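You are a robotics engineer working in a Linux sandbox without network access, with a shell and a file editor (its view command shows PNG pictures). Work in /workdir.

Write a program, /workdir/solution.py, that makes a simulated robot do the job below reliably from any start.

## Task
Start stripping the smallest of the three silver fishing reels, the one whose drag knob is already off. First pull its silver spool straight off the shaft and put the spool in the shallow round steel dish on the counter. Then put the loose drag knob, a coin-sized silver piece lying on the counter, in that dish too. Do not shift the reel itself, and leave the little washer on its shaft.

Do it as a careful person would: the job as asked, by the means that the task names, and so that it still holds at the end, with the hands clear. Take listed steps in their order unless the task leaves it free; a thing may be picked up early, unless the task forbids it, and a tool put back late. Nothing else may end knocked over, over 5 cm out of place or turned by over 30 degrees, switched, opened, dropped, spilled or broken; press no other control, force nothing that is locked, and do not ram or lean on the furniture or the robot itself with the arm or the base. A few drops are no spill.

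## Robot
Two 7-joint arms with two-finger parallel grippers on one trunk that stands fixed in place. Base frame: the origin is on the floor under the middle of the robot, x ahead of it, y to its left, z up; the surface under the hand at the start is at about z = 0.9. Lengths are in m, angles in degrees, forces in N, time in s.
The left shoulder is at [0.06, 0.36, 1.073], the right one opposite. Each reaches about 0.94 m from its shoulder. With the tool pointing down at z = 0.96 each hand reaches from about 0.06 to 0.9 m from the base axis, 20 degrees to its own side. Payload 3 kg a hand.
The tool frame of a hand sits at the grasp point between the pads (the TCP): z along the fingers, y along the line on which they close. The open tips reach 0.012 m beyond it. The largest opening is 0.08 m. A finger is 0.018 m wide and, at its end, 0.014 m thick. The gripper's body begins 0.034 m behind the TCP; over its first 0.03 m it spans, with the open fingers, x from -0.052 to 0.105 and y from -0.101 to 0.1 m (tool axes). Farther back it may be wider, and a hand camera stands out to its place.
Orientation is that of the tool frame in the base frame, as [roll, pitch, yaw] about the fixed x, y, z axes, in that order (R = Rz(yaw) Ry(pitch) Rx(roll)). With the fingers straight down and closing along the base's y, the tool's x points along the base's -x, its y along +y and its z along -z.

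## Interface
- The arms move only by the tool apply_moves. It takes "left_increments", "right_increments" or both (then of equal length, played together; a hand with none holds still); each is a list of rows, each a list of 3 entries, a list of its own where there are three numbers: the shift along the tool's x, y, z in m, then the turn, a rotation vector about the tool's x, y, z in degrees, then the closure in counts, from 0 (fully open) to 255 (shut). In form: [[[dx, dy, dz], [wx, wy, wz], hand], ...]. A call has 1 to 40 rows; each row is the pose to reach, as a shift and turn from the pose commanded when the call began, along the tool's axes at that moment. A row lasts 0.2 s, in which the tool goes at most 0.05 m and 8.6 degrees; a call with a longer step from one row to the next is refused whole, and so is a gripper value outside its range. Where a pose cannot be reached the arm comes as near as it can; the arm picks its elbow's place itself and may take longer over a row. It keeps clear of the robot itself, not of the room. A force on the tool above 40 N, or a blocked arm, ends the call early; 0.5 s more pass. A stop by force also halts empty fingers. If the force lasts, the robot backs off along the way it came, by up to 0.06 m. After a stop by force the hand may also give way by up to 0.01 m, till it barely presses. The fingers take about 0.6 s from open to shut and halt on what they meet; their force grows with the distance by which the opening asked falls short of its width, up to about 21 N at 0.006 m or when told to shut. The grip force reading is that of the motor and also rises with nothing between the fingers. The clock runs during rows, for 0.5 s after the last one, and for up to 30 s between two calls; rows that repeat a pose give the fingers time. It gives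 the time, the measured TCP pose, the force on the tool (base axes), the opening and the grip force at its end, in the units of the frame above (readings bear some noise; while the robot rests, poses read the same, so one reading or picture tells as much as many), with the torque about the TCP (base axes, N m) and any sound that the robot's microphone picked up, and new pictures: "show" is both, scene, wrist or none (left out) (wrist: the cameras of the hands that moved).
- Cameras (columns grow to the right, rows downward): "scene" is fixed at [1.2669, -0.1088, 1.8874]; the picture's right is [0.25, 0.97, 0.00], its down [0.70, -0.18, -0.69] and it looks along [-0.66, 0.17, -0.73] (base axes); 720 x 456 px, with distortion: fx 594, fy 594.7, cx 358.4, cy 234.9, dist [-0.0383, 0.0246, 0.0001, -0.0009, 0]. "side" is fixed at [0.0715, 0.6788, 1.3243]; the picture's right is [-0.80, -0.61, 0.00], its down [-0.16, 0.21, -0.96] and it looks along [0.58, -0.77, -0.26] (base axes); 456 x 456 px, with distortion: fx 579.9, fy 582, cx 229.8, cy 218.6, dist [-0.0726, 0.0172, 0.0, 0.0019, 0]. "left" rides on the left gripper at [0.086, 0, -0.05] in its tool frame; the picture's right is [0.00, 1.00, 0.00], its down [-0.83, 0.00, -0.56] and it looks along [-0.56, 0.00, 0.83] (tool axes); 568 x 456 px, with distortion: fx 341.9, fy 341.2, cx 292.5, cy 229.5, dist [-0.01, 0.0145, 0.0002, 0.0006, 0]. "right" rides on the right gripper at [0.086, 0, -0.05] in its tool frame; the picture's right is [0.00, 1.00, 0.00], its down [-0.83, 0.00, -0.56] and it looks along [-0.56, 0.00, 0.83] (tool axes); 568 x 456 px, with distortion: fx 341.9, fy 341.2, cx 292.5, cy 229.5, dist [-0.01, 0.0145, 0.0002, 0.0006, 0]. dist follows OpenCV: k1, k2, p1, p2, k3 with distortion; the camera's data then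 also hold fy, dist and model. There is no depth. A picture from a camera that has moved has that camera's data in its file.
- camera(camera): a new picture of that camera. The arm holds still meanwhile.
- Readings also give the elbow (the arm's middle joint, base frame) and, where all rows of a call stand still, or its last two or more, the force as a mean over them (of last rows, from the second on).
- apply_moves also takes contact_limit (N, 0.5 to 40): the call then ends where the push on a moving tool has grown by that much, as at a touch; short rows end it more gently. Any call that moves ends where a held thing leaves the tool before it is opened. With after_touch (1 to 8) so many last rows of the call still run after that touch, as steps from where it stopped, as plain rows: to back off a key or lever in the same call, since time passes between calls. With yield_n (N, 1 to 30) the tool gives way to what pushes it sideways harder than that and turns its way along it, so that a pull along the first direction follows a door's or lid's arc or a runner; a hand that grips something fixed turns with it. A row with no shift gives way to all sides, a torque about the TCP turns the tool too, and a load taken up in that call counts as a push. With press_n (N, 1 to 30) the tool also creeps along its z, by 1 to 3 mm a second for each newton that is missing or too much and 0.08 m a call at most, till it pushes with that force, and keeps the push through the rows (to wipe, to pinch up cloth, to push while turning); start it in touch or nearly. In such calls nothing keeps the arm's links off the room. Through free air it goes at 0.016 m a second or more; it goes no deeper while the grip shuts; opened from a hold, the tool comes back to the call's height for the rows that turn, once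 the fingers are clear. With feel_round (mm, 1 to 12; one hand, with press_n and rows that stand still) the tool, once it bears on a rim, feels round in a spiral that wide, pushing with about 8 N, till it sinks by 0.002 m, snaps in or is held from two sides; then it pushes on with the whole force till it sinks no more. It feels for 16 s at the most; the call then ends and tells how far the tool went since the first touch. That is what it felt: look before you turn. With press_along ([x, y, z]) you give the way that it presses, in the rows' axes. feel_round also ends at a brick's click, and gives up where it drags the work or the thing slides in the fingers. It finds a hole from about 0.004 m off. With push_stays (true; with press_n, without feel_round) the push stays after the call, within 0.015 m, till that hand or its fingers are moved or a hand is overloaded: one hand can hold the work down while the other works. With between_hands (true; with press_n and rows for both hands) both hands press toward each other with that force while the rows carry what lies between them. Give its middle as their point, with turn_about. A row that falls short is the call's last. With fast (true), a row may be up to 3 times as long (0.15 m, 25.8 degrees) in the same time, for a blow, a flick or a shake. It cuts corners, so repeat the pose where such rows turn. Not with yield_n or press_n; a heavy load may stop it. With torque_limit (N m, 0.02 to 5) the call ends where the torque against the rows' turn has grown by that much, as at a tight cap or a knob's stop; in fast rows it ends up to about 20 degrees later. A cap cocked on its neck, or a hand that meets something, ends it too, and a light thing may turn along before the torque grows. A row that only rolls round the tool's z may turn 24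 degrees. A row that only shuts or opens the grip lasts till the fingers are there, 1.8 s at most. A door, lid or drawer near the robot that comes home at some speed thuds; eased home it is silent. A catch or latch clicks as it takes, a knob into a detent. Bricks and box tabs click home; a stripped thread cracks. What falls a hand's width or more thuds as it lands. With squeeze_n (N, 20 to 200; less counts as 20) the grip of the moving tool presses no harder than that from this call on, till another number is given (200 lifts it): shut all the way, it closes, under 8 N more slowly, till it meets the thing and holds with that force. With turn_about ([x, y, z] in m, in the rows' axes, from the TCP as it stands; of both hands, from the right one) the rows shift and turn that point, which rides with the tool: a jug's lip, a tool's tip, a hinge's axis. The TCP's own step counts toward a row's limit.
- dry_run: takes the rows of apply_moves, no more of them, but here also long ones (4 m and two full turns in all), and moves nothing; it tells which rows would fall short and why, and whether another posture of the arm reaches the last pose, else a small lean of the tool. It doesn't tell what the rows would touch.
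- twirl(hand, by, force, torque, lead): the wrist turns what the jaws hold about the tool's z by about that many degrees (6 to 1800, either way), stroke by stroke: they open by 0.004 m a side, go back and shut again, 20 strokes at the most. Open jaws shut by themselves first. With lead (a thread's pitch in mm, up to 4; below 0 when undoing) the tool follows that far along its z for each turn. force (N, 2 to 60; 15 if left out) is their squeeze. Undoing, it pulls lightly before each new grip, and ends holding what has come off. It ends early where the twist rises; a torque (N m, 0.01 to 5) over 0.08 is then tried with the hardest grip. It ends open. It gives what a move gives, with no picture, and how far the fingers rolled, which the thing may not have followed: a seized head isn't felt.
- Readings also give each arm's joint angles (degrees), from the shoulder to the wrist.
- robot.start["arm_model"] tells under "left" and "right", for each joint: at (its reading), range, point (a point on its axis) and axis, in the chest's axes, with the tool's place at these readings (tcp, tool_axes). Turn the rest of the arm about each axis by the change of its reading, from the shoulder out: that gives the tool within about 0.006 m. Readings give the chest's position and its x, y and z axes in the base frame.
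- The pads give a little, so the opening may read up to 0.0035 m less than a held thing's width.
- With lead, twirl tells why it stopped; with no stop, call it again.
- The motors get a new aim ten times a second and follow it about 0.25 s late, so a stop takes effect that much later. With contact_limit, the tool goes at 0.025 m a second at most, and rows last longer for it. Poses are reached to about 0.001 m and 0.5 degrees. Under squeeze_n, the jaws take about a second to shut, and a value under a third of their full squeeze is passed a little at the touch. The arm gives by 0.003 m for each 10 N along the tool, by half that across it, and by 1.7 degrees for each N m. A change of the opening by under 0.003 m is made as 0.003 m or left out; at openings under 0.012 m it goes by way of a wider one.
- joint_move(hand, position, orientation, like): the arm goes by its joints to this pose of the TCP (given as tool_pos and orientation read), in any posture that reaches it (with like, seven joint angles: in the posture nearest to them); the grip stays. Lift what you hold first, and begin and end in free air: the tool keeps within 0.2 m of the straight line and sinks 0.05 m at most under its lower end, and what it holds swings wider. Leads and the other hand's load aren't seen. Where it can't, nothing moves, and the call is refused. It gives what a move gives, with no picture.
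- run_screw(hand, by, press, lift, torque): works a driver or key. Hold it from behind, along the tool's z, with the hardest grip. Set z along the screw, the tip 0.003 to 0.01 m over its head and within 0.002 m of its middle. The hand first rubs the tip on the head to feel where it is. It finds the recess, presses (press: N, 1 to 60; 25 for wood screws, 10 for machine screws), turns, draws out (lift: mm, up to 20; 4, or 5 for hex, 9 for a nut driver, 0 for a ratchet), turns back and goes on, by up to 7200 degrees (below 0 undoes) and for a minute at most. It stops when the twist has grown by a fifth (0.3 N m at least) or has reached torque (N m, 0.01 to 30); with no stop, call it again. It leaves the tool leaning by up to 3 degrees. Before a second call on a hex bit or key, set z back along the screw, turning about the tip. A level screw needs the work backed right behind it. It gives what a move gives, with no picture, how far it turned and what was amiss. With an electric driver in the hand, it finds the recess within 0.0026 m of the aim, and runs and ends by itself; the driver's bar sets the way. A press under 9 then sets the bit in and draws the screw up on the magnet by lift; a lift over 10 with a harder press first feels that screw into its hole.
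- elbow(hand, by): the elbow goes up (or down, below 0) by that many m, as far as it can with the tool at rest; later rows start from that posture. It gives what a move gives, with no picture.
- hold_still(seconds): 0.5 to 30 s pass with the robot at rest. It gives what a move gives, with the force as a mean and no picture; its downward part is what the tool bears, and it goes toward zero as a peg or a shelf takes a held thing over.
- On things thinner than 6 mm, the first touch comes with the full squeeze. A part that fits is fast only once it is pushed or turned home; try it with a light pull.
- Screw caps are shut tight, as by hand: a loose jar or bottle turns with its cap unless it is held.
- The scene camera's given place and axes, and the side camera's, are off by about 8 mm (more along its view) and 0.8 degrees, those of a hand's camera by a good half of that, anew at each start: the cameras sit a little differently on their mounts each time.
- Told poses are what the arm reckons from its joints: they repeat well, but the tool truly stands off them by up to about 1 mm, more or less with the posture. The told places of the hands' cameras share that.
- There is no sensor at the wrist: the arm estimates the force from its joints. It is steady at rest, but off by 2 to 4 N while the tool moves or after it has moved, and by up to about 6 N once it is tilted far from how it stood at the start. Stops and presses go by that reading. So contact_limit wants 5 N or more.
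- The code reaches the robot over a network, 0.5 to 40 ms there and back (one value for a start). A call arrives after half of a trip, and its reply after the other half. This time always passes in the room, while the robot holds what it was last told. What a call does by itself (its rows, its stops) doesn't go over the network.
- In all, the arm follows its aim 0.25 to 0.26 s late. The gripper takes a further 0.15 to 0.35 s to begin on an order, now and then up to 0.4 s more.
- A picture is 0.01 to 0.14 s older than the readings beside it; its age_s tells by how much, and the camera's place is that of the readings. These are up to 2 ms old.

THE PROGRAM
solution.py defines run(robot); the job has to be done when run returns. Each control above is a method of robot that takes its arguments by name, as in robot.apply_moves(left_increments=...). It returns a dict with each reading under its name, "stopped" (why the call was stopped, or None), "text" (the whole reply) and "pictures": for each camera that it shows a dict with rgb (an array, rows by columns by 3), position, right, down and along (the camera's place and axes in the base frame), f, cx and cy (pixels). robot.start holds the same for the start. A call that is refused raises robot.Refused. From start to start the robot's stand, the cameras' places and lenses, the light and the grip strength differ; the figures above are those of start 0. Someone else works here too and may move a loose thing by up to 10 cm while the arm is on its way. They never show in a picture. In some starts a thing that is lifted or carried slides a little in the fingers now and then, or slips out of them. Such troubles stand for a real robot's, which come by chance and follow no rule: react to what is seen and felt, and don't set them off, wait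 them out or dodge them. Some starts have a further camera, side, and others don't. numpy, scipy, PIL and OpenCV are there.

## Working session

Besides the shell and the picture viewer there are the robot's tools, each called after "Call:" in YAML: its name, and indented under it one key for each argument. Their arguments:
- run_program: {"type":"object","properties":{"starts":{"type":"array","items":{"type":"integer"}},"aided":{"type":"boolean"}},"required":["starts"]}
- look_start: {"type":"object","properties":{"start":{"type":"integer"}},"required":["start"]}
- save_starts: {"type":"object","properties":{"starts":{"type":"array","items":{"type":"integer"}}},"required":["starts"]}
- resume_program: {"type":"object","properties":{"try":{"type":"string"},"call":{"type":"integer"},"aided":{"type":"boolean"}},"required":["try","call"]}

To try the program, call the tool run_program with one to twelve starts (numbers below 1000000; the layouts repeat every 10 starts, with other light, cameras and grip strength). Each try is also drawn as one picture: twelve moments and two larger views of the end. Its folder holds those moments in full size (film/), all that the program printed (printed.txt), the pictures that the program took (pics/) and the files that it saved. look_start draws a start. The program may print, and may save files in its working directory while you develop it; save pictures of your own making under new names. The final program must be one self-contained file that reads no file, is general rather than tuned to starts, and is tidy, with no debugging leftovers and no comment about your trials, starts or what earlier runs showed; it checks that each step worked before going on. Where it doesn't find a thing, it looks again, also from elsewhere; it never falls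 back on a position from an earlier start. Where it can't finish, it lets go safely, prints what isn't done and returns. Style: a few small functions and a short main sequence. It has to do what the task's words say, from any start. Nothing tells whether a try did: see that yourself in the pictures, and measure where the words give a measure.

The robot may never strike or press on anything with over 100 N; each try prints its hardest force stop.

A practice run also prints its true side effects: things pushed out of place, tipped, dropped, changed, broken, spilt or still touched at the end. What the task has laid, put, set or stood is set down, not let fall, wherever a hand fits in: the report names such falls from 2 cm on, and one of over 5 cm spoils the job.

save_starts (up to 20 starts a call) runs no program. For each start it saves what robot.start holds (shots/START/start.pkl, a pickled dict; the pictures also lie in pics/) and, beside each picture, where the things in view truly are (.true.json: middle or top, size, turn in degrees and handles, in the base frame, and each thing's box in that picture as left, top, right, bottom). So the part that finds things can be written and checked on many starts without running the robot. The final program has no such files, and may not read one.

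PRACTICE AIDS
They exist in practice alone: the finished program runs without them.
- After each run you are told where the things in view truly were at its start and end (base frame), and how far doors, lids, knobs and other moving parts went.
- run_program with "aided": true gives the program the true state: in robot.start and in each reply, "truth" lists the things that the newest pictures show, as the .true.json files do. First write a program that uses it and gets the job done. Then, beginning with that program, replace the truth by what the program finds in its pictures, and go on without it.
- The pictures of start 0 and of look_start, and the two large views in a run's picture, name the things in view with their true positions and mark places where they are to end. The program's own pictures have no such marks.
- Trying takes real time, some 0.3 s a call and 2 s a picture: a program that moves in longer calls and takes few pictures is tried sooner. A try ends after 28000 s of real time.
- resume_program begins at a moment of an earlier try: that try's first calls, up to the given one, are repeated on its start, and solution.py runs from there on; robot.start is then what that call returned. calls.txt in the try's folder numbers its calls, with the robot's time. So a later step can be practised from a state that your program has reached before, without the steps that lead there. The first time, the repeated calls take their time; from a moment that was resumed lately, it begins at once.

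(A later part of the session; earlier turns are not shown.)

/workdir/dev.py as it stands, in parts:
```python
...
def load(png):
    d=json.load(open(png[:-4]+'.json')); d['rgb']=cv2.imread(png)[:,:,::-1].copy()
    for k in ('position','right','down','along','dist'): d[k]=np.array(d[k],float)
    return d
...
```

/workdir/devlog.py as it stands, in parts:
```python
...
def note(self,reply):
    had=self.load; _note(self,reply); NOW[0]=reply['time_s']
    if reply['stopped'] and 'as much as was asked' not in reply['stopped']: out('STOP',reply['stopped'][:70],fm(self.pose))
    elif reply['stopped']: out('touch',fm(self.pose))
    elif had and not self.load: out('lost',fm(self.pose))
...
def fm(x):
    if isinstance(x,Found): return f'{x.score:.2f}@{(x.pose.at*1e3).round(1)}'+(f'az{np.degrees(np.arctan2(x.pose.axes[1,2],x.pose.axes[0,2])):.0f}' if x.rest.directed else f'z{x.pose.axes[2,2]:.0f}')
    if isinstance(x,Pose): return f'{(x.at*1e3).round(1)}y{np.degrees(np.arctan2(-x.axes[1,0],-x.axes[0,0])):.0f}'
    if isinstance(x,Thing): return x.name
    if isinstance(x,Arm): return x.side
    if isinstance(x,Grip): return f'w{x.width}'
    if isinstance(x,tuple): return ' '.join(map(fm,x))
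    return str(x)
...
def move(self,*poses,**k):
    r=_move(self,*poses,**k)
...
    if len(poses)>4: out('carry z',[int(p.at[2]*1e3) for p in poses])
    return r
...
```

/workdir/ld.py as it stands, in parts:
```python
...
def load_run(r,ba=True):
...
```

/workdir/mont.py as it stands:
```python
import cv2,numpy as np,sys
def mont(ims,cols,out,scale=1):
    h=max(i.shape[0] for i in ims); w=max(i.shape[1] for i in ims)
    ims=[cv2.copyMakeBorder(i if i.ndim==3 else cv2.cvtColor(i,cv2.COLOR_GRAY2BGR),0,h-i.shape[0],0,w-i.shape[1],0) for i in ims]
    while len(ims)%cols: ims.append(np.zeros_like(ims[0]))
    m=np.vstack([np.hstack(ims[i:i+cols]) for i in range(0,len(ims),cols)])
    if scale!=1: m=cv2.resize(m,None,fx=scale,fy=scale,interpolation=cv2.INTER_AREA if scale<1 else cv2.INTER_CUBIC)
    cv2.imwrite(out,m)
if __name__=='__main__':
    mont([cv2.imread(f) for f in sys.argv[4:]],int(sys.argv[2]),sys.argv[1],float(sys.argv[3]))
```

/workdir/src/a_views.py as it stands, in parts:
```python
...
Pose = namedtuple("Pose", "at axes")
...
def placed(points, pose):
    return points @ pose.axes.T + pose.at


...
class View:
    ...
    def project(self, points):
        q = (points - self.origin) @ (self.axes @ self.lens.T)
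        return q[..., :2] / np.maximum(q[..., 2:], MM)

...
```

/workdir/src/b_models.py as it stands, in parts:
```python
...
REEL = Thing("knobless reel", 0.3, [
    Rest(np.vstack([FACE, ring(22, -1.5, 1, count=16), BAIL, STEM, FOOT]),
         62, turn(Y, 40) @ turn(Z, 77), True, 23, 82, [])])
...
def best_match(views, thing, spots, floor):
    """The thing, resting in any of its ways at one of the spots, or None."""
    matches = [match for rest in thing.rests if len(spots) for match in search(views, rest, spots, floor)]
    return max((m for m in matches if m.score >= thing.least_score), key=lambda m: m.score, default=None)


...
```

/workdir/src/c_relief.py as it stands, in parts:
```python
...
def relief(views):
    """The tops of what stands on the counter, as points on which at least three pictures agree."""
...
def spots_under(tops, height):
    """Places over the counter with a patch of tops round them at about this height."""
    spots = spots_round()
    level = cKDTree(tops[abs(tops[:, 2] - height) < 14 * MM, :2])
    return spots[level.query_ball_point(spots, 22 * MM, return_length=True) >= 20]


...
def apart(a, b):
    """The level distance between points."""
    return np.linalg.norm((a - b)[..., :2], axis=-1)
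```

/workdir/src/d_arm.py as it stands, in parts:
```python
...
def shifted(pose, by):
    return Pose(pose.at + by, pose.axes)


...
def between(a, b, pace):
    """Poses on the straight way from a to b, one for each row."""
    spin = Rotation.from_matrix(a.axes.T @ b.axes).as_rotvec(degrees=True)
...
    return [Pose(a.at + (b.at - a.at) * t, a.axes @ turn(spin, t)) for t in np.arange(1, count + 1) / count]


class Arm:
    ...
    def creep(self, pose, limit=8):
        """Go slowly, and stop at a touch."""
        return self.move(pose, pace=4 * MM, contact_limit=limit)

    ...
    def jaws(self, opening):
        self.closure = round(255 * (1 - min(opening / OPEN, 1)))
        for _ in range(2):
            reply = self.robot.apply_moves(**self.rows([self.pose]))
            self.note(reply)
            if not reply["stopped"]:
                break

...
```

```bash
cd /workdir; cat src/c_relief.py src/d_arm.py
```

```text
# ---------------------------------------------------------------- what stands on the counter

def detail(view):
    """Fine texture at half size with even contrast, and whether it is in sight."""
    fine = cv2.GaussianBlur(view.light, (0, 0), 1.0) - cv2.GaussianBlur(view.light, (0, 0), 3.5)
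    fine *= view.clear / np.sqrt(cv2.GaussianBlur(fine * fine, (0, 0), 5) + 0.02 ** 2)
    return fine[::2, ::2].copy()


def depth_points(view, others, details):
    """The points that one picture shows, by sweeping a level plane until the other pictures agree."""
    def to_pixels(v, level):
        return np.diag([0.5, 0.5, 1]) @ v.lens @ v.axes.T @ np.column_stack([X, Y, level * Z - v.origin])

    own = details[view]
    levels = view.origin[2] - 1 / np.linspace(1 / 0.12, 1 / 1.3, 130)
    scores = np.zeros((len(levels),) + own.shape, np.float32)
    for score, level in zip(scores, levels):
        back = np.linalg.inv(to_pixels(view, level))
        for other in others:
            score += cv2.warpPerspective(details[other], to_pixels(other, level) @ back, own.shape[::-1],
                                         flags=cv2.INTER_LINEAR | cv2.WARP_INVERSE_MAP)
        score[:] = cv2.GaussianBlur(score * own, (0, 0), 2.0) / len(others)
    rows, columns = np.nonzero(scores.max(0) > 0.2)
    rays = view.rays(2 * np.column_stack([columns, rows]))
    return view.origin + rays * ((levels[scores.argmax(0)[rows, columns]] - view.origin[2]) / rays[:, 2])[:, None]


def relief(views):
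    """The tops of what stands on the counter, as points on which at least three pictures agree."""
    details = {view: detail(view) for view in views}
    cell, low = 4 * MM, np.append(AREA[0], COUNTER - 0.02)
    votes = np.zeros(((np.append(AREA[1], COUNTER + 0.2) - low) / cell).astype(int), np.uint8)
    for view in views:
        others = sorted(views, key=lambda v: np.linalg.norm(v.origin - view.origin))[1:6]
        cells = ((depth_points(view, others, details) - low) // cell).astype(int)
        mine = np.zeros(votes.shape, bool)
        mine[tuple(cells[((cells >= 0) & (cells < votes.shape)).all(1)].T)] = True
        mine[..., 1:] |= mine[..., :-1]
        votes += mine
    labels, _ = ndimage.label(votes >= 3, np.ones((3, 3, 3)))
    solid = (labels > 0) & (np.bincount(labels.ravel())[labels] >= 12)
    columns = np.argwhere(solid.any(2))
    tops = (solid * np.arange(solid.shape[2])).max(2)[tuple(columns.T)]
    return low + (np.column_stack([columns, tops]) + [0.5, 0.5, 0]) * cell


def spots_under(tops, height):
    """Places over the counter with a patch of tops round them at about this height."""
    spots = spots_round()
    level = cKDTree(tops[abs(tops[:, 2] - height) < 14 * MM, :2])
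    return spots[level.query_ball_point(spots, 22 * MM, return_length=True) >= 20]


# ---------------------------------------------------------------- room for the hands

HAND = np.array([[[-22, -102, -60], [22, 102, -34]], [[-32, -102, -110], [32, 102, -50]],
                 [[-52, -18, -110], [-20, 18, -34]], [[68, -18, -110], [106, 18, -34]]]) * MM


def clearances(pose, boxes, points):
    """For each box of a hand in this pose, its distance from the nearest of the points."""
    near = (points[np.linalg.norm(points - pose.at, axis=1) < 0.17] - pose.at) @ pose.axes
    outside = np.maximum(boxes.min(1)[:, None] - near, near - boxes.max(1)[:, None]).clip(0)
    return np.linalg.norm(outside, axis=2).min(1, initial=0.05)


def crowding(pose, boxes, points):
    return ((5 * MM / (clearances(pose, boxes, points) + MM)) ** 2).sum()


def bulk(found):
    """Points on the top and the side of the room that a thing takes up."""
    rest = found.rest
    rings = [ring(rest.radius * r, rest.top * h - rest.height) for r, h in ((1, 1), (0.5, 1), (1, 0.6), (1, 0.3))]
    return found.pose.at + np.vstack(rings)[:, 0]


def apart(a, b):
    """The level distance between points."""
    return np.linalg.norm((a - b)[..., :2], axis=-1)


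# ---------------------------------------------------------------- arms

# What a hand holds, in the tool frame: the box round it, the middle of its underside, and which way is up.
Load = namedtuple("Load", "box base up")
ABOVE_ALL = COUNTER + 0.19      # fingers at this height pass over everything on the counter
OPEN, RELEASE = 0.08, 0.009     # the widest opening, and how much wider a hand opens to let go
YAWS = (-220, 120)              # how far the left wrist turns with the fingers down; the right one mirrors it


def upright(at, yaw=0.0, lean=0.0):
    """Fingers down; the camera on the robot's side at yaw 0; lean tips the fingers away from the camera."""
    return Pose(np.array(at, float), turn(Z, yaw) @ turn(Y, -lean) @ frame(-Z, -X))


def shifted(pose, by):
    return Pose(pose.at + by, pose.axes)


def raised(pose, height):
    return shifted(pose, max(height - pose.at[2], 0) * Z)


def backed(pose, height):
    """A pose drawn back along its fingers to this height."""
    return shifted(pose, (height - pose.at[2]) / pose.axes[2, 2] * pose.axes[:, 2])


def angle(a, b):
    return np.degrees(Rotation.from_matrix(a.axes.T @ b.axes).magnitude())


def between(a, b, pace):
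    """Poses on the straight way from a to b, one for each row."""
    spin = Rotation.from_matrix(a.axes.T @ b.axes).as_rotvec(degrees=True)
    count = int(max(np.linalg.norm(b.at - a.at) / pace, angle(a, b) / 7)) + 1
    return [Pose(a.at + (b.at - a.at) * t, a.axes @ turn(spin, t)) for t in np.arange(1, count + 1) / count]


class Arm:
    def __init__(self, robot, side):
        self.robot, self.side = robot, side
        self.sign = 1 if side == "left" else -1
        self.shoulder = np.array([0.06, 0.36 * self.sign, 1.073])
        self.closure, self.load = 0, None
        self.posture = robot.start[side + "_joint angles"]
        self.note(robot.start)
        self.eye = eye_from_pads(robot.start["pictures"][side], self.pose, self.gap)

    def note(self, reply):
        axes = Rotation.from_euler("xyz", reply[self.side + "_orientation"], degrees=True).as_matrix()
        self.pose = Pose(np.array(reply[self.side + "_tool_pos"]), axes)
        self.gap = reply[self.side + "_finger_gap"]
        if self.gap < 3 * MM or "left the tool" in (reply["stopped"] or ""):
            self.load = None

    def boxes(self):
        """Boxes round the fingers and what they hold."""
        return np.array([*finger_boxes(self.gap)] + ([self.load.box] if self.load else []))

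    def look(self, hide_load=True):
        picture = self.robot.camera(camera=self.side)["pictures"][self.side]
        return View(picture, self.pose, self.eye, self.boxes() if hide_load else finger_boxes(self.gap))

    def yaw(self, axes):
        """The yaw of a hand with these axes, counted so that it doesn't jump within the wrist's range."""
        return self.sign * ((self.sign * bearing(-axes[:, 0]) - YAWS[0] + 10) % 360 + YAWS[0] - 10)

    def turns_to(self, yaw):
        return YAWS[0] < self.sign * yaw < YAWS[1]

    def rows(self, poses):
        at, axes = self.pose
        spins = [Rotation.from_matrix(axes.T @ pose.axes).as_rotvec(degrees=True) for pose in poses]
        return {self.side + "_increments": [[((pose.at - at) @ axes).tolist(), spin.tolist(), self.closure]
                                            for pose, spin in zip(poses, spins)]}

    def reaches(self, *poses):
        try:
            return "fall short" not in self.robot.dry_run(**self.rows(poses))["text"]
        except self.robot.Refused:
            return False

    def move(self, *poses, pace=0.04, **options):
        """Go straight from pose to pose. True if the hand got there and nothing stopped it."""
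        way = [step for a, b in zip((self.pose,) + poses, poses) for step in between(a, b, pace)]
        for part in (way[i:i + 25] for i in range(0, len(way), 25)):
            reply = self.robot.apply_moves(**self.rows(part + part[-1:]), **options)
            self.note(reply)
            short = np.linalg.norm(self.pose.at - part[-1].at) > 5 * MM or angle(self.pose, part[-1]) > 1.5
            if reply["stopped"] or short:
                return False
        return True

    def creep(self, pose, limit=8):
        """Go slowly, and stop at a touch."""
        return self.move(pose, pace=4 * MM, contact_limit=limit)

    def touch_down(self, pose):
        """Feel for the surface that the hand or its load should meet at this pose."""
        if self.pose.at[2] < pose.at[2] + 9 * MM or self.creep(shifted(pose, 8 * MM * Z)):
            self.move(shifted(pose, -7 * MM * Z), pace=2 * MM, contact_limit=6)

    def route(self, pose):
        """Up, across above everything, and down; turning the way round that the wrist allows."""
        a, b = raised(self.pose, ABOVE_ALL), raised(pose, ABOVE_ALL)
        return a, Pose((a.at + b.at) / 2, turn(Z, (self.yaw(b.axes) - self.yaw(a.axes)) / 2) @ a.axes), b, pose

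    def travel(self, pose):
        """Follow the route to a pose. The way across goes by the joints if it can, so the arm doesn't wind up."""
        up, midway, over, _ = self.route(pose)
        if not self.move(up):
            self.move(shifted(up, -0.06 * X))
        if self.pose.at[2] > ABOVE_ALL - 0.01 and (self.swing(over) or self.move(midway, over)):
            self.move(pose)

    def swing(self, pose):
        like = [*self.posture[:6], float(self.posture[6] + self.sign * self.yaw(pose.axes))]
        orientation = Rotation.from_matrix(pose.axes).as_euler("xyz", degrees=True).tolist()
        try:
            reply = self.robot.joint_move(hand=self.side, position=pose.at.tolist(), orientation=orientation, like=like)
        except self.robot.Refused:
            return False
        self.note(reply)
        return not reply["stopped"]

    def looks_from(self, *poses, from_above=True):
        views = []
        for pose in poses:
            (self.travel if from_above and not views else self.move)(pose)
            views.append(self.look())
        return views

    def park(self):
        self.travel(upright([0.45, 0.38 * self.sign, COUNTER + 0.3]))

    def jaws(self, opening):
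        self.closure = round(255 * (1 - min(opening / OPEN, 1)))
        for _ in range(2):
            reply = self.robot.apply_moves(**self.rows([self.pose]))
            self.note(reply)
            if not reply["stopped"]:
                break

    def shut_on(self, width):
        """Shut the fingers. True if they hold something about this wide."""
        self.jaws(0)
        return abs(self.gap - width) < min(4 * MM, 0.6 * width)

    def release(self):
        self.load = None
        self.jaws(self.gap + RELEASE)
```

```bash
cd /workdir; cat sh.py; cat devlog.py; cat ld.py; ls runs/036_start33; sed -n 1,5p runs/036_start33/calls.txt
```

```text
import sys
from ld import *
r='runs/'+sys.argv[1]; L=pickle.load(open(r+'/log.pkl','rb')); t0=float(sys.argv[2]) if len(sys.argv)>2 else 0; t1=float(sys.argv[3]) if len(sys.argv)>3 else 1e9
ims=[]
for e in L:
    if e['tag'] in('survey','start') or not t0<=e['t']<=t1: continue
    im=e['pic']['rgb'][...,::-1].copy(); cv2.putText(im,f"{e['t']:.0f} {e['tag']}",(2,20),0,0.7,(0,255,0),2); ims.append(im)
    print(int(e['t']),e['tag'],e['hand'],[(t['name'][-5:],t['centre'],t['tilt']) for t in e['all'] or [] if t['name'] in('small silver reel spool','small silver reel drag knob','parts dish')])
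mont(ims[:12],4,'v/a.png',0.75)


import pickle, sys, time
LOG=[]; NOW=[0]
def _tag():
    names=[]; f=sys._getframe(2)
    while f: names.append(f.f_code.co_name); f=f.f_back
    if 'sweep' in names: return 'survey'
    return next(n for n in names if n not in ('looks_from','look','_look','w'))
def _look(self,hide_load=True):
    r=self.robot.camera(camera=self.side); p=r['pictures'][self.side]
    LOG.append(dict(tag=_tag(),hand=self.side,pic=p,gap=self.gap,p=self.pose.at,R=self.pose.axes,all=r.get('truth'),boxes=self.boxes(),t=NOW[0]))
    if not hide_load: LOG[-1]['boxes']=finger_boxes(self.gap)
    return View(p,self.pose,self.eye,LOG[-1]['boxes'])
Arm.look=_look
_note=Arm.note
def note(self,reply):
    had=self.load; _note(self,reply); NOW[0]=reply['time_s']
    if reply['stopped'] and 'as much as was asked' not in reply['stopped']: out('STOP',reply['stopped'][:70],fm(self.pose))
    elif reply['stopped']: out('touch',fm(self.pose))
    elif had and not self.load: out('lost',fm(self.pose))
Arm.note=note
TRACE=open('trace.txt','w')
def out(*a): print(f'{NOW[0]:.0f}',*a,file=TRACE,flush=True)
np.set_printoptions(suppress=True)
def fm(x):
    if isinstance(x,Found): return f'{x.score:.2f}@{(x.pose.at*1e3).round(1)}'+(f'az{np.degrees(np.arctan2(x.pose.axes[1,2],x.pose.axes[0,2])):.0f}' if x.rest.directed else f'z{x.pose.axes[2,2]:.0f}')
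    if isinstance(x,Pose): return f'{(x.at*1e3).round(1)}y{np.degrees(np.arctan2(-x.axes[1,0],-x.axes[0,0])):.0f}'
    if isinstance(x,Thing): return x.name
    if isinstance(x,Arm): return x.side
    if isinstance(x,Grip): return f'w{x.width}'
    if isinstance(x,tuple): return ' '.join(map(fm,x))
    return str(x)
def wrap(n):
    g=globals()[n]
    def w(*a,**k):
        r=g(*a,**k); extra=''
        if n=='still_there' and not r: extra=fm(refine(a[0],a[2].rest,a[2].pose))
        out(n,*[x.name for x in a if isinstance(x,Thing)],*([len(a[0])] if isinstance(a[0],list) else []),fm(r),extra); return r
    globals()[n]=w
for n in 'best_match still_there spool_on_shaft draw_spool take_aside plan_grasp plan_set_down pick_up'.split(): wrap(n)
_shut=Arm.shut_on
def shut(self,w):
    r=_shut(self,w); out('shut',self.side,self.gap,fm(self.pose)); return r
Arm.shut_on=shut
_move=Arm.move
def move(self,*poses,**k):
    r=_move(self,*poses,**k)
    if not r and 'contact_limit' not in k: out('short',self.side,fm(self.pose),fm(poses[-1]),JO.get(self.side))
    if len(poses)>4: out('carry z',[int(p.at[2]*1e3) for p in poses])
    return r
Arm.move=move
_run=run
def run(robot):
    if 'arm_model' in robot.start and robot.start['pictures']:
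        for h in ('left','right'):
            s=robot.start; LOG.append(dict(tag='start',hand=h,pic=s['pictures'][h],gap=s[h+'_finger_gap'],p=np.array(s[h+'_tool_pos']),R=Rotation.from_euler('xyz',s[h+'_orientation'],degrees=True).as_matrix(),all=s.get('truth')))
    try: _run(robot)
    finally: pickle.dump(LOG,open('log.pkl','wb'))

_sl=spool_load
def spool_load(s,h):
    r=_sl(s,h); out('load',(r.base*1e3).round(0),r.up.round(2)); return r
_sw=Arm.swing
def swing(self,pose):
    t=NOW[0]; J=self.robot.joint_move; R=[]
    r=_sw(self,pose)
    if not r or VERB: out('swing',self.side,r,f'{NOW[0]-t:.1f}s',fm(pose),JO.get(self.side))
    return r
Arm.swing=swing
JO={}; VERB=0
_n2=Arm.note
def note2(self,reply):
    _n2(self,reply); JO[self.side]=np.round(reply[self.side+'_joint angles']).astype(int).tolist()
Arm.note=note2
import pickle,glob,time,sys,os,json
for _f in sorted(glob.glob('/workdir/src/[a-c]_*.py')): exec(open(_f).read())
from mont import mont
np.set_printoptions(precision=2,suppress=True,linewidth=170)
def tool_of(p):
    R=Rotation.from_matrix(np.column_stack([p['right'],p['down'],p['along']])).as_matrix()@EYE.axes.T
    return Pose(np.array(p['position'])-R@EYE.at,R)
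def load_run(r,ba=True):
    L=pickle.load(open(r+'/log.pkl','rb')); M={}
    for e in L:
        if 'p' in e: t=Pose(e['p'],e['R'])
        else:
            d=pickle.load(open('shots/%s/start.pkl'%r.split('start')[1],'rb')); h=e['hand']
            t=tool_of(e['pic']); t=Pose(t.at-tool_of(d['pictures'][h]).at+d[h+'_tool_pos'],t.axes)
        if e['hand'] not in M and e['gap']<0.07:
            d=pickle.load(open('shots/%s/start.pkl'%r.split('start')[1],'rb')); h=e['hand']; M[h]=eye_from_pads(d['pictures'][h],t,0.08)
        if e['hand'] not in M: M[e['hand']]=eye_from_pads(e['pic'],t,e['gap'])
        e['view']=View(e['pic'],t,M[e['hand']],e.get('boxes',finger_boxes(e['gap'])))
    for h in M:
        V=pick(L,'survey',hand=h)
        if ba and V:
            eye=eye_from_features(V,M[h])
            if ba=='v': print(h,Rotation.from_matrix(eye.axes@M[h].axes.T).as_rotvec(degrees=True))
            for e in L:
                if e['hand']==h: e['view'].mount(eye)
    return L
def pick(L,*tags,hand=None): return [e['view'] for e in L if e['tag'] in tags and hand in (None,e['hand'])]
calls.txt
film
film.png
log.pkl
pics
printed.txt
solution.py
trace.txt
1 1.1 s apply_moves
2 2.5 s joint_move
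3 3.4 s apply_moves
4 4.1 s apply_moves
5 5.0 s apply_moves
```

```bash
cd /workdir; python3 - <<'E'
import pickle
for r in ('036_start33','036_start32'):
  L=pickle.load(open(f'runs/{r}/log.pkl','rb')); last=None
  for e in L:
    for t in e['all'] or []:
        if t['name']=='small silver reel' or t['name'].endswith('silver reel'):
            if 'small' not in t['name']: continue
            k=(t.get('centre') or t.get('middle'),t.get('turn'),t.get('yaw'),t.get('tilt'))
            if k!=last: print(r,int(e.get('t',0)),e['tag'],t['name'],k); last=k
E
python3 sh.py 036_start33 395 416
```

```text
036_start33 0 start small silver reel ([0.644, 0.064, 0.938], None, -103.0, 40)
036_start33 94 spool_on_shaft small silver reel ([0.643, 0.064, 0.938], None, -104.0, 40)
036_start33 132 survey small silver reel ([0.642, 0.061, 0.938], None, -105.0, 40)
036_start33 219 sight_dish small silver reel ([0.665, 0.054, 0.938], None, -99.0, 40)
036_start33 428 survey small silver reel ([0.65, 0.06, 0.938], None, -104.0, 40)
036_start32 0 start small silver reel ([0.694, 0.064, 0.938], None, -103.0, 40)
036_start32 95 spool_on_shaft small silver reel ([0.693, 0.064, 0.938], None, -103.0, 40)
036_start32 120 take_aside small silver reel ([0.692, 0.062, 0.938], None, -108.0, 40)
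409 pick_up right [('spool', [0.404, -0.089, 0.926], 89), (' dish', [0.424, -0.1, 0.911], 0), (' knob', [0.78, 0.045, 0.906], 0)]
410 pick_up right [('spool', [0.404, -0.089, 0.926], 89), (' dish', [0.424, -0.1, 0.911], 0), (' knob', [0.78, 0.045, 0.906], 0)]
411 pick_up right [('spool', [0.404, -0.089, 0.926], 89), (' dish', [0.424, -0.1, 0.911], 0), (' knob', [0.78, 0.045, 0.906], 0)]
```

```bash
cd /workdir; python3 sh.py 036_start33 200 222; grep -n "" runs/036_start33/calls.txt | awk '$2>205 && $2<226' | head -30; cat runs/036_start33/trace.txt | sed -n 8,30p
```

```text
206 pick_up right [('spool', [0.62, 0.097, 0.922], 89), (' dish', [0.423, -0.1, 0.911], 0), (' knob', [0.707, -0.015, 0.906], 0)]
207 pick_up right [('spool', [0.62, 0.097, 0.922], 89), (' dish', [0.423, -0.1, 0.911], 0), (' knob', [0.707, -0.015, 0.906], 0)]
208 pick_up right [('spool', [0.62, 0.097, 0.922], 89), (' dish', [0.423, -0.1, 0.911], 0), (' knob', [0.707, -0.015, 0.906], 0)]
219 sight_dish right [('spool', [0.404, -0.088, 0.95], 89), (' dish', [0.423, -0.1, 0.911], 0), (' knob', [0.707, -0.015, 0.906], 0)]
220 <genexpr> right [('spool', [0.405, -0.089, 0.945], 89), (' dish', [0.423, -0.1, 0.911], 0), (' knob', [0.707, -0.015, 0.906], 0)]
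221 <genexpr> right [('spool', [0.404, -0.089, 0.938], 89), (' dish', [0.423, -0.1, 0.911], 0), (' knob', [0.707, -0.015, 0.906], 0)]
154:154 206.4 s apply_moves
155:155 206.5 s camera
156:156 207.6 s apply_moves
157:157 207.6 s camera
158:158 208.8 s apply_moves
159:159 208.8 s camera
160:160 212.6 s apply_moves
161:161 213.7 s apply_moves
162:162 213.7 s dry_run
163:163 219.2 s apply_moves
164:164 219.2 s camera
165:165 220.4 s apply_moves
166:166 220.4 s camera
167:167 221.6 s apply_moves
168:168 221.6 s camera
169:169 222.8 s apply_moves
170:170 224.8 s apply_moves
94 spool_on_shaft [670.9  79.9 960.9]y-6 
103 shut left 0.0426 [671.   84.2 966.8]y78
103 load [ 0. -0. 27.] [-0.  0. -1.]
107 draw_spool True 
115 DROP spool [([0.62, 0.097, 0.922], 89)]
121 STOP the held thing left the tool [ 594.8  131.8 1003.3]y33
121 short left [ 594.8  131.8 1003.3]y33 [ 594.4  131.3 1003.2]y33 [8, 10, 15, 116, -4, 54, 59]
121 take_aside None 
173 best_match dish 20 0.70@[422.5 -99.9 898.8]z1 
173 best_match spool 20 0.36@[619.7  96.  919.8]az58 
173 plan_grasp right w38 -25 [620.   95.8 941.3]y148 
209 still_there spool 3 0.33@[620.4  97.3 920.5]az60 
209 still_there spool 1 0.39@[620.6  97.3 920.5]az60 
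214 shut right 0.0371 [620.9  97.6 941.9]y150
214 pick_up spool right 
214 plan_set_down [404.6 -89.6 945.3]y150 
219 carry z [1014, 1014, 999, 990, 986, 971, 970, 970, 970, 978, 978, 978, 978, 978, 974, 970]
219 still_there dish 1 0.47@[422.2 -99.  899.9]z1 
220 still_there dish 1 0.49@[422.5 -98.9 899.9]z1 
222 still_there dish 1 0.56@[423.7 -99.3 899.9]z1 
225 touch [404.4 -88.9 945.8]y150
282 best_match dish 20 0.69@[423.3 -99.9 898.3]z1 
282 best_match spool 20 0.45@[403.9 -89.4 923.6]az62 
```

View /workdir/v/a.png

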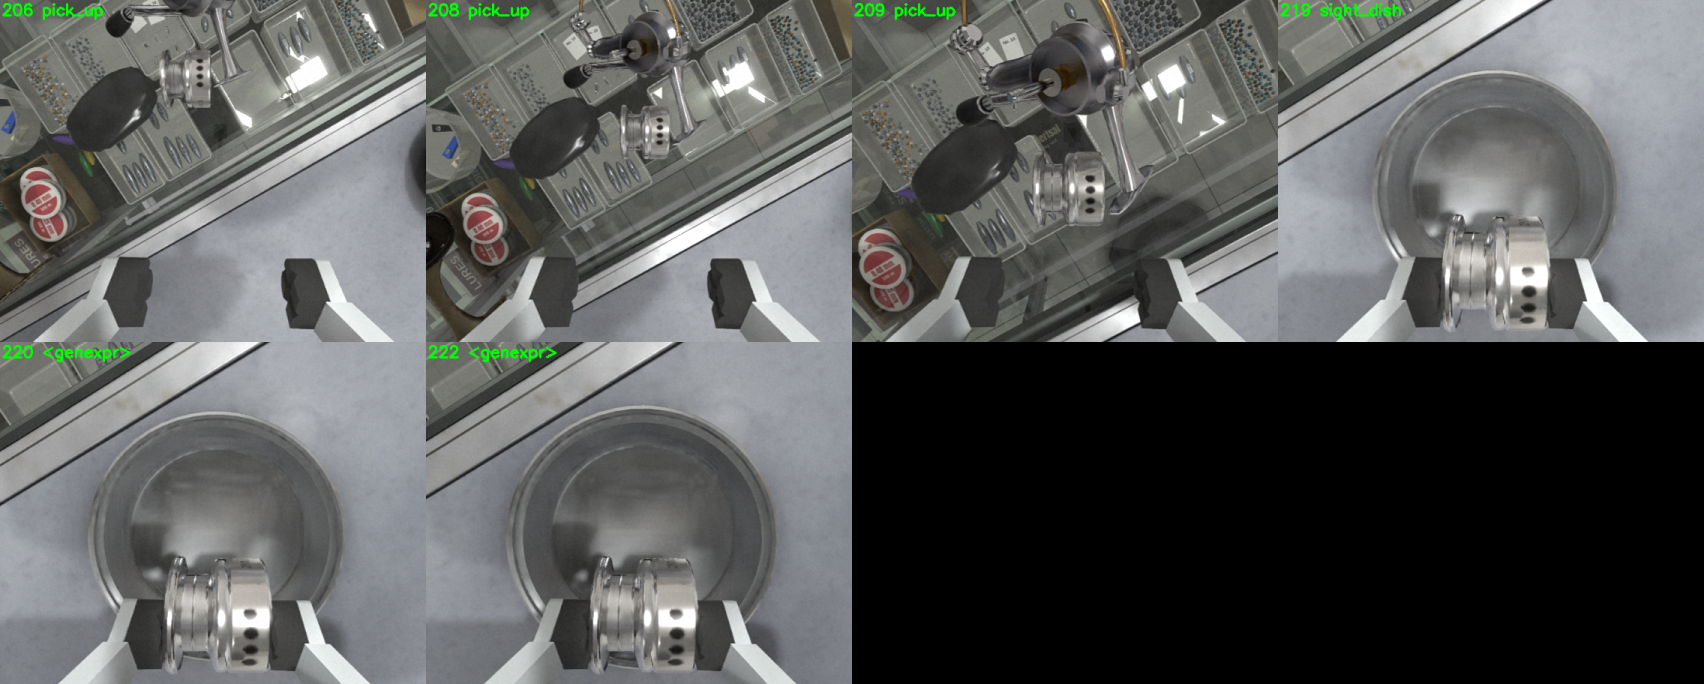

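```bash
cd /workdir; cat shim.py; cat exp9.py; cat mk.sh; python3 - <<'E'
import pickle
L=pickle.load(open('runs/036_start33/log.pkl','rb'))
for e in L:
    if 205<e.get('t',0)<220: print(e['t'],e['p'],e['R'].round(3).tolist(),e['gap'])
print([t for t in L[0]['all'] if 'small' in t['name']])
E
```

```text
def resumed_bench(robot, run, closures):
    L=pickle.load(open('/workdir/runs/'+run+'/log.pkl','rb'))
    st=robot.start; pics=dict(st.get('pictures') or {})
    def init(self,robot,side):
        self.robot,self.side=robot,side; self.sign=1 if side=='left' else -1; self.closure=closures[side]; self.shoulder=np.array([0.06,0.36*self.sign,1.073]); self.posture=[5,2,5,87,0,90,10]; self.load=None; self.note(robot.start)
        e=[e for e in L if e['hand']==side][0]; self.eye=eye_from_pads(e['pic'],Pose(e['p'],e['R']),e['gap'])
    Arm.__init__=init
    b=Bench(robot); b.views=[]
    for arm in b.arms:
        V=[View(e['pic'],Pose(e['p'],e['R']),arm.eye,e['boxes']) for e in L if e['hand']==arm.side and e['tag']=='survey'][:10]
        arm.eye=eye_from_features(V,arm.eye); b.views+=V
    b.surveys=1; b.tops=relief(b.views); b.dish=b.grounded(best_match(b.views,DISH,spots_round(),b.floor))
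    LOG.extend(e for e in L[:22])
    return b
def with_bench(b):
    globals()['Bench']=lambda robot:b

def run(robot):
    b=resumed_bench(robot,'033_start26',dict(left=0,right=0))
    try:
        thing,found=b.first_outside([SPOOL,KNOB])
        arm=pick_up(b,thing,found)
        for yaw in (120,90,150,60):
            p=upright([0.52,0.10,0.965],yaw,-LEAN); q=shifted(p,0.13*Z)
            if arm.reaches(raised(arm.pose,1.1),q,p): break
        out('stage',yaw); arm.move(raised(arm.pose,1.1),q,p); arm.load=None; arm.jaws(0.06)
        r=robot.camera(camera='scene'); r=robot.camera(camera=arm.side); out([t for t in r['truth'] if 'small silver reel drag' in t['name']])
        fill_dish(b,[SPOOL,KNOB],arm)
    except GiveUp as e: print(e)
    finally: pickle.dump(LOG,open('log.pkl','wb'))
    for arm in b.arms: arm.park()
_pg=plan_grasp
def plan_grasp(bench,found):
    if FORCE:
        lean=FORCE.pop(0); grip=found.rest.grips[0]; pts=bench.obstacles(); boxes=np.concatenate([finger_boxes((grip.width + 12) * MM), HAND])
        for pose in sorted(grasp_poses(found,grip,lean),key=lambda p:crowding(p,boxes,pts)+abs(bench.arms[1].yaw(p.axes)-100)/100):
            for arm in bench.arms[1:]:
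                if arm.turns_to(arm.yaw(pose.axes)) and arm.reaches(*arm.route(backed(pose, ABOVE_ALL - 0.03)),pose):
                    out('forced',arm.side,fm(pose),arm.yaw(pose.axes),crowding(pose,boxes,pts)); return arm,grip,lean,pose
    return _pg(bench,found)
FORCE=[12]; LEAN=88
#!/bin/bash
cd /workdir; cat src/[a-e]_*.py "$@" > solution.py; python3 -c "import solution" ; rm -f trace.txt
206.4 [0.5226 0.1246 1.0605] [[0.772, -0.521, 0.364], [-0.473, -0.854, -0.217], [0.424, -0.005, -0.906]] 0.0499
207.6 [0.5734 0.1252 1.0589] [[0.776, -0.52, 0.357], [-0.47, -0.854, -0.223], [0.421, 0.005, -0.907]] 0.0499
208.8 [0.6001 0.1074 0.9921] [[0.77, -0.525, 0.363], [-0.477, -0.851, -0.219], [0.424, -0.005, -0.906]] 0.0499
219.2 [ 0.4044 -0.089   0.9702] [[0.783, -0.504, 0.366], [-0.456, -0.864, -0.215], [0.424, 0.002, -0.906]] 0.0371
[{'name': 'small silver reel', 'centre': [0.644, 0.064, 0.938], 'size': [0.032, 0.087, 0.097], 'yaw': -103.0, 'tilt': 40, 'foot_top_z': [0.884, 0.992]}, {'name': 'small silver reel spool', 'centre': [0.672, 0.08, 0.962], 'size': [0.045, 0.044, 0.038], 'yaw': -103.0, 'tilt': 40, 'foot_top_z': [0.93, 0.994]}, {'name': 'small silver reel drag knob', 'centre': [0.707, -0.015, 0.906], 'size': [0.027, 0.027, 0.012], 'yaw': -90.0, 'tilt': 0, 'foot_top_z': [0.9, 0.912]}]
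```

```bash
cd /workdir; cat > exp10.py <<'E'

def run(robot):
    L=pickle.load(open('/workdir/runs/036_start33/log.pkl','rb'))
    arm=Arm.__new__(Arm); arm.robot=robot; arm.side='right'; arm.sign=-1; arm.closure=round(255*(1-50/80)); arm.load=None; arm.note(robot.start)
    def tr(tag):
        r=robot.camera(camera='scene'); t=r['truth']
        print(tag,fm(arm.pose),[(x['name'][-5:],x['centre'],x['yaw']) for x in t if x['name'] in('small silver reel','small silver reel spool')])
    goal=Pose(np.array([.6209,.0976,.9419]),arm.pose.axes); p0=arm.pose
    tr('start')
    for p in between(p0,goal,0.019): arm.creep(p); tr('in')
    arm.jaws(0); tr('shut')
    p0=arm.pose
    for h in (0.012,0.025,0.045,0.072): arm.move(shifted(p0,h*Z)); tr('up')
    for n in ('right','side','scene'):
        try: robot.camera(camera=n)
        except Exception: pass
E
./mk.sh devlog.py exp10.py
```

```text
(no output)
```

Call:
resume_program:
  try: "036_start33"
  call: 159
  aided: true

```text
start 33: the program ran to its end; ended at 219 s after 20 calls; force stops 0; side effects: reel small spool is still touched; reel small spool was dropped, not set down; small silver reel spool was let fall 7 cm into its place; picture: runs/037_start33/film.png
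truly, at the start (base frame, m): small silver reel middle [0.644, 0.064, 0.938], turned -103.0 degrees; small silver reel spool middle [0.672, 0.08, 0.962], turned -103.0 degrees; parts dish middle [0.423, -0.1, 0.911], turned -90.0 degrees; small silver reel drag knob middle [0.707, -0.015, 0.906], turned -90.0 degrees; medium silver reel drag knob middle [0.723, -0.181, 0.99], turned -129.0 degrees; medium silver reel spool middle [0.716, -0.196, 0.97], turned -129.0 degrees; medium silver reel bail middle [0.738, -0.208, 0.979], turned to -0.0 degrees (shut 0.0, open 118.0); large silver reel drag knob middle [0.727, -0.316, 1.005], turned -115.0 degrees; large silver reel bail middle [0.698, -0.34, 0.996], turned to -0.0 degrees (shut 0.0, open 118.0); medium silver reel rotor middle [0.711, -0.209, 0.953], turned to -0.0 degrees (shut 0.0, open 360.0); large silver reel spool middle [0.725, -0.335, 0.982], turned -115.0 degrees; medium silver reel middle [0.68, -0.199, 0.943], turned -129.0 degrees; crumpled tissue middle [0.615, -0.273, 0.912], its own corners [[0.636, -0.202, 0.911], [0.681, -0.221, 0.914], [0.589, -0.338, 0.9], [0.569, -0.344, 0.91]], 20% lying open; bronze reel bail middle [0.651, 0.348, 1.0], turned to -0.0 degrees (shut 0.0, open 118.0); bronze reel drag knob middle [0.628, 0.377, 1.002], turned -93.0 degrees; bronze reel spool middle [0.632, 0.359, 0.98], turned -93.0 degrees
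truly, at the end (base frame, m): small silver reel middle [0.66, 0.057, 0.938], turned -103.0 degrees; small silver reel spool middle [0.621, 0.099, 0.994], turned -31.0 degrees; parts dish middle [0.423, -0.1, 0.911], turned -90.0 degrees; small silver reel drag knob middle [0.707, -0.015, 0.906], turned -90.0 degrees; small silver reel washer middle [0.687, 0.071, 0.96], turned -103.0 degrees; small silver reel rotor middle [0.688, 0.06, 0.946], turned to 12.2 degrees (shut 0.0, open 360.0); small silver reel bail middle [0.709, 0.081, 0.962], turned to -0.0 degrees (shut 0.0, open 118.0); small silver reel crank middle [0.694, 0.077, 0.913], turned to 2.3 degrees (shut 0.0, open 360.0); small silver reel anti-reverse switch middle [0.707, 0.044, 0.934], turned to -22.0 degrees (shut -22.0, open 22.0); small silver reel grip middle [0.704, 0.118, 0.913], turned to -89.5 degrees (shut 0.0, open 360.0); torn tissue scrap middle [0.682, -0.079, 0.906], its own corners [[0.654, -0.092, 0.902], [0.689, -0.105, 0.9], [0.698, -0.074, 0.902], [0.679, -0.052, 0.9]], 64% lying open; bronze reel middle [0.598, 0.332, 0.949], turned -93.0 degrees; bronze reel anti-reverse switch middle [0.664, 0.327, 0.944], turned to -22.0 degrees (shut -22.0, open 22.0); bronze reel bail middle [0.651, 0.348, 1.0], turned to -0.0 degrees (shut 0.0, open 118.0); bronze reel rotor middle [0.636, 0.344, 0.96], turned to -0.0 degrees (shut 0.0, open 360.0); bronze reel spool middle [0.632, 0.359, 0.98], turned -93.0 degrees
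truly, parts that move: medium silver reel bail turns from 0 (shut) to 118 (open) degrees: -0 at the start, -0 to -0 on the way, -0 at the end; large silver reel bail turns from 0 (shut) to 118 (open) degrees: -0 at the start, -0 to -0 on the way, -0 at the end; medium silver reel rotor turns from 0 (shut) to 360 (open) degrees: -0 at the start, -0 to -0 on the way, -0 at the end; bronze reel bail turns from 0 (shut) to 118 (open) degrees: -0 at the start, -0 to -0 on the way, -0 at the end; bronze reel rotor turns from 0 (shut) to 360 (open) degrees: -0 at the start, -0 to -0 on the way, -0 at the end; bronze reel anti-reverse switch turns from -22 (shut) to 22 (open) degrees: -22 at the start, -22 to -22 on the way, -22 at the end; bronze reel crank turns from 0 (shut) to 360 (open) degrees: -0 at the start, -0 to -0 on the way, -0 at the end; bronze reel grip turns from 0 (shut) to 360 (open) degrees: 0 at the start, 0 to 0 on the way, 0 at the end
start [600.  107.3 992.2]y148 [(' reel', [0.642, 0.061, 0.938], -105.0), ('spool', [0.62, 0.097, 0.922], -30.0)]
in [607.2 104.3 975.5]y148 [(' reel', [0.642, 0.061, 0.938], -105.0), ('spool', [0.62, 0.097, 0.922], -30.0)]
in [613.9 101.4 959.3]y148 [(' reel', [0.642, 0.061, 0.938], -105.0), ('spool', [0.62, 0.097, 0.922], -30.0)]
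in [621.2  97.4 941.6]y148 [(' reel', [0.65, 0.064, 0.941], -122.0), ('spool', [0.62, 0.097, 0.922], -30.0)]
shut [621.1  97.3 941.8]y148 [(' reel', [0.653, 0.065, 0.941], -124.0), ('spool', [0.621, 0.098, 0.922], -31.0)]
up [620.8  97.7 954.6]y148 [(' reel', [0.66, 0.057, 0.938], -104.0), ('spool', [0.621, 0.098, 0.934], -31.0)]
up [620.8  96.8 965.3]y148 [(' reel', [0.66, 0.057, 0.938], -103.0), ('spool', [0.621, 0.097, 0.945], -31.0)]
up [621.6  97.1 986.9]y148 [(' reel', [0.66, 0.057, 0.938], -103.0), ('spool', [0.621, 0.098, 0.967], -31.0)]
up [ 621.    98.3 1014.3]y148 [(' reel', [0.66, 0.057, 0.938], -103.0), ('spool', [0.621, 0.099, 0.994], -31.0)]
```

```bash
cd /workdir; cat > x12.py <<'E'
from ld import *
L=load_run('runs/036_start33')
S=[e for e in L if e['tag']=='survey']
V0=[e['view'] for e in S[:20]]; V1=[e['view'] for e in S[20:40]]
t0=relief(V0); reel=best_match(V0,REEL,spots_under(t0,0.9+0.077),0.9); print(reel.score,reel.pose)
t1=relief(V1); t1=t1[(t1[:,2]>0.906)&(apart(t1,reel.pose.at)<0.12)]
pickle.dump((reel.pose,t1),open('v/reel33.pkl','wb'))
ims=[]
for v in V1:
    c=v.project(reel.pose.at-[0.02,0,0.02])
    if not(70<c[0]<500 and 70<c[1]<330): continue
    M=np.array([[3,0,260-3*c[0]],[0,3,260-3*c[1]]]); im=cv2.cvtColor(cv2.warpAffine(v.grey,M,(520,520),flags=cv2.INTER_CUBIC),cv2.COLOR_GRAY2BGR)
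    for P,col in((t1,(0,255,0)),(placed(reel.rest.outline[:,0],reel.pose),(0,0,255))):
        for p in v.project(P)@M[:,:2].T+M[:,2]: cv2.circle(im,tuple(p.round().astype(int)),1,col,-1)
    ims.append(im)
print(len(ims)); mont(ims[:6],3,'v/a.png',1)
E
python3 x12.py
```

```text
0.445835321484204 Pose(at=array([0.67, 0.08, 0.96]), axes=array([[-0.99, -0.16, -0.05],
       [ 0.09, -0.76,  0.64],
       [-0.14,  0.63,  0.77]]))
8
```

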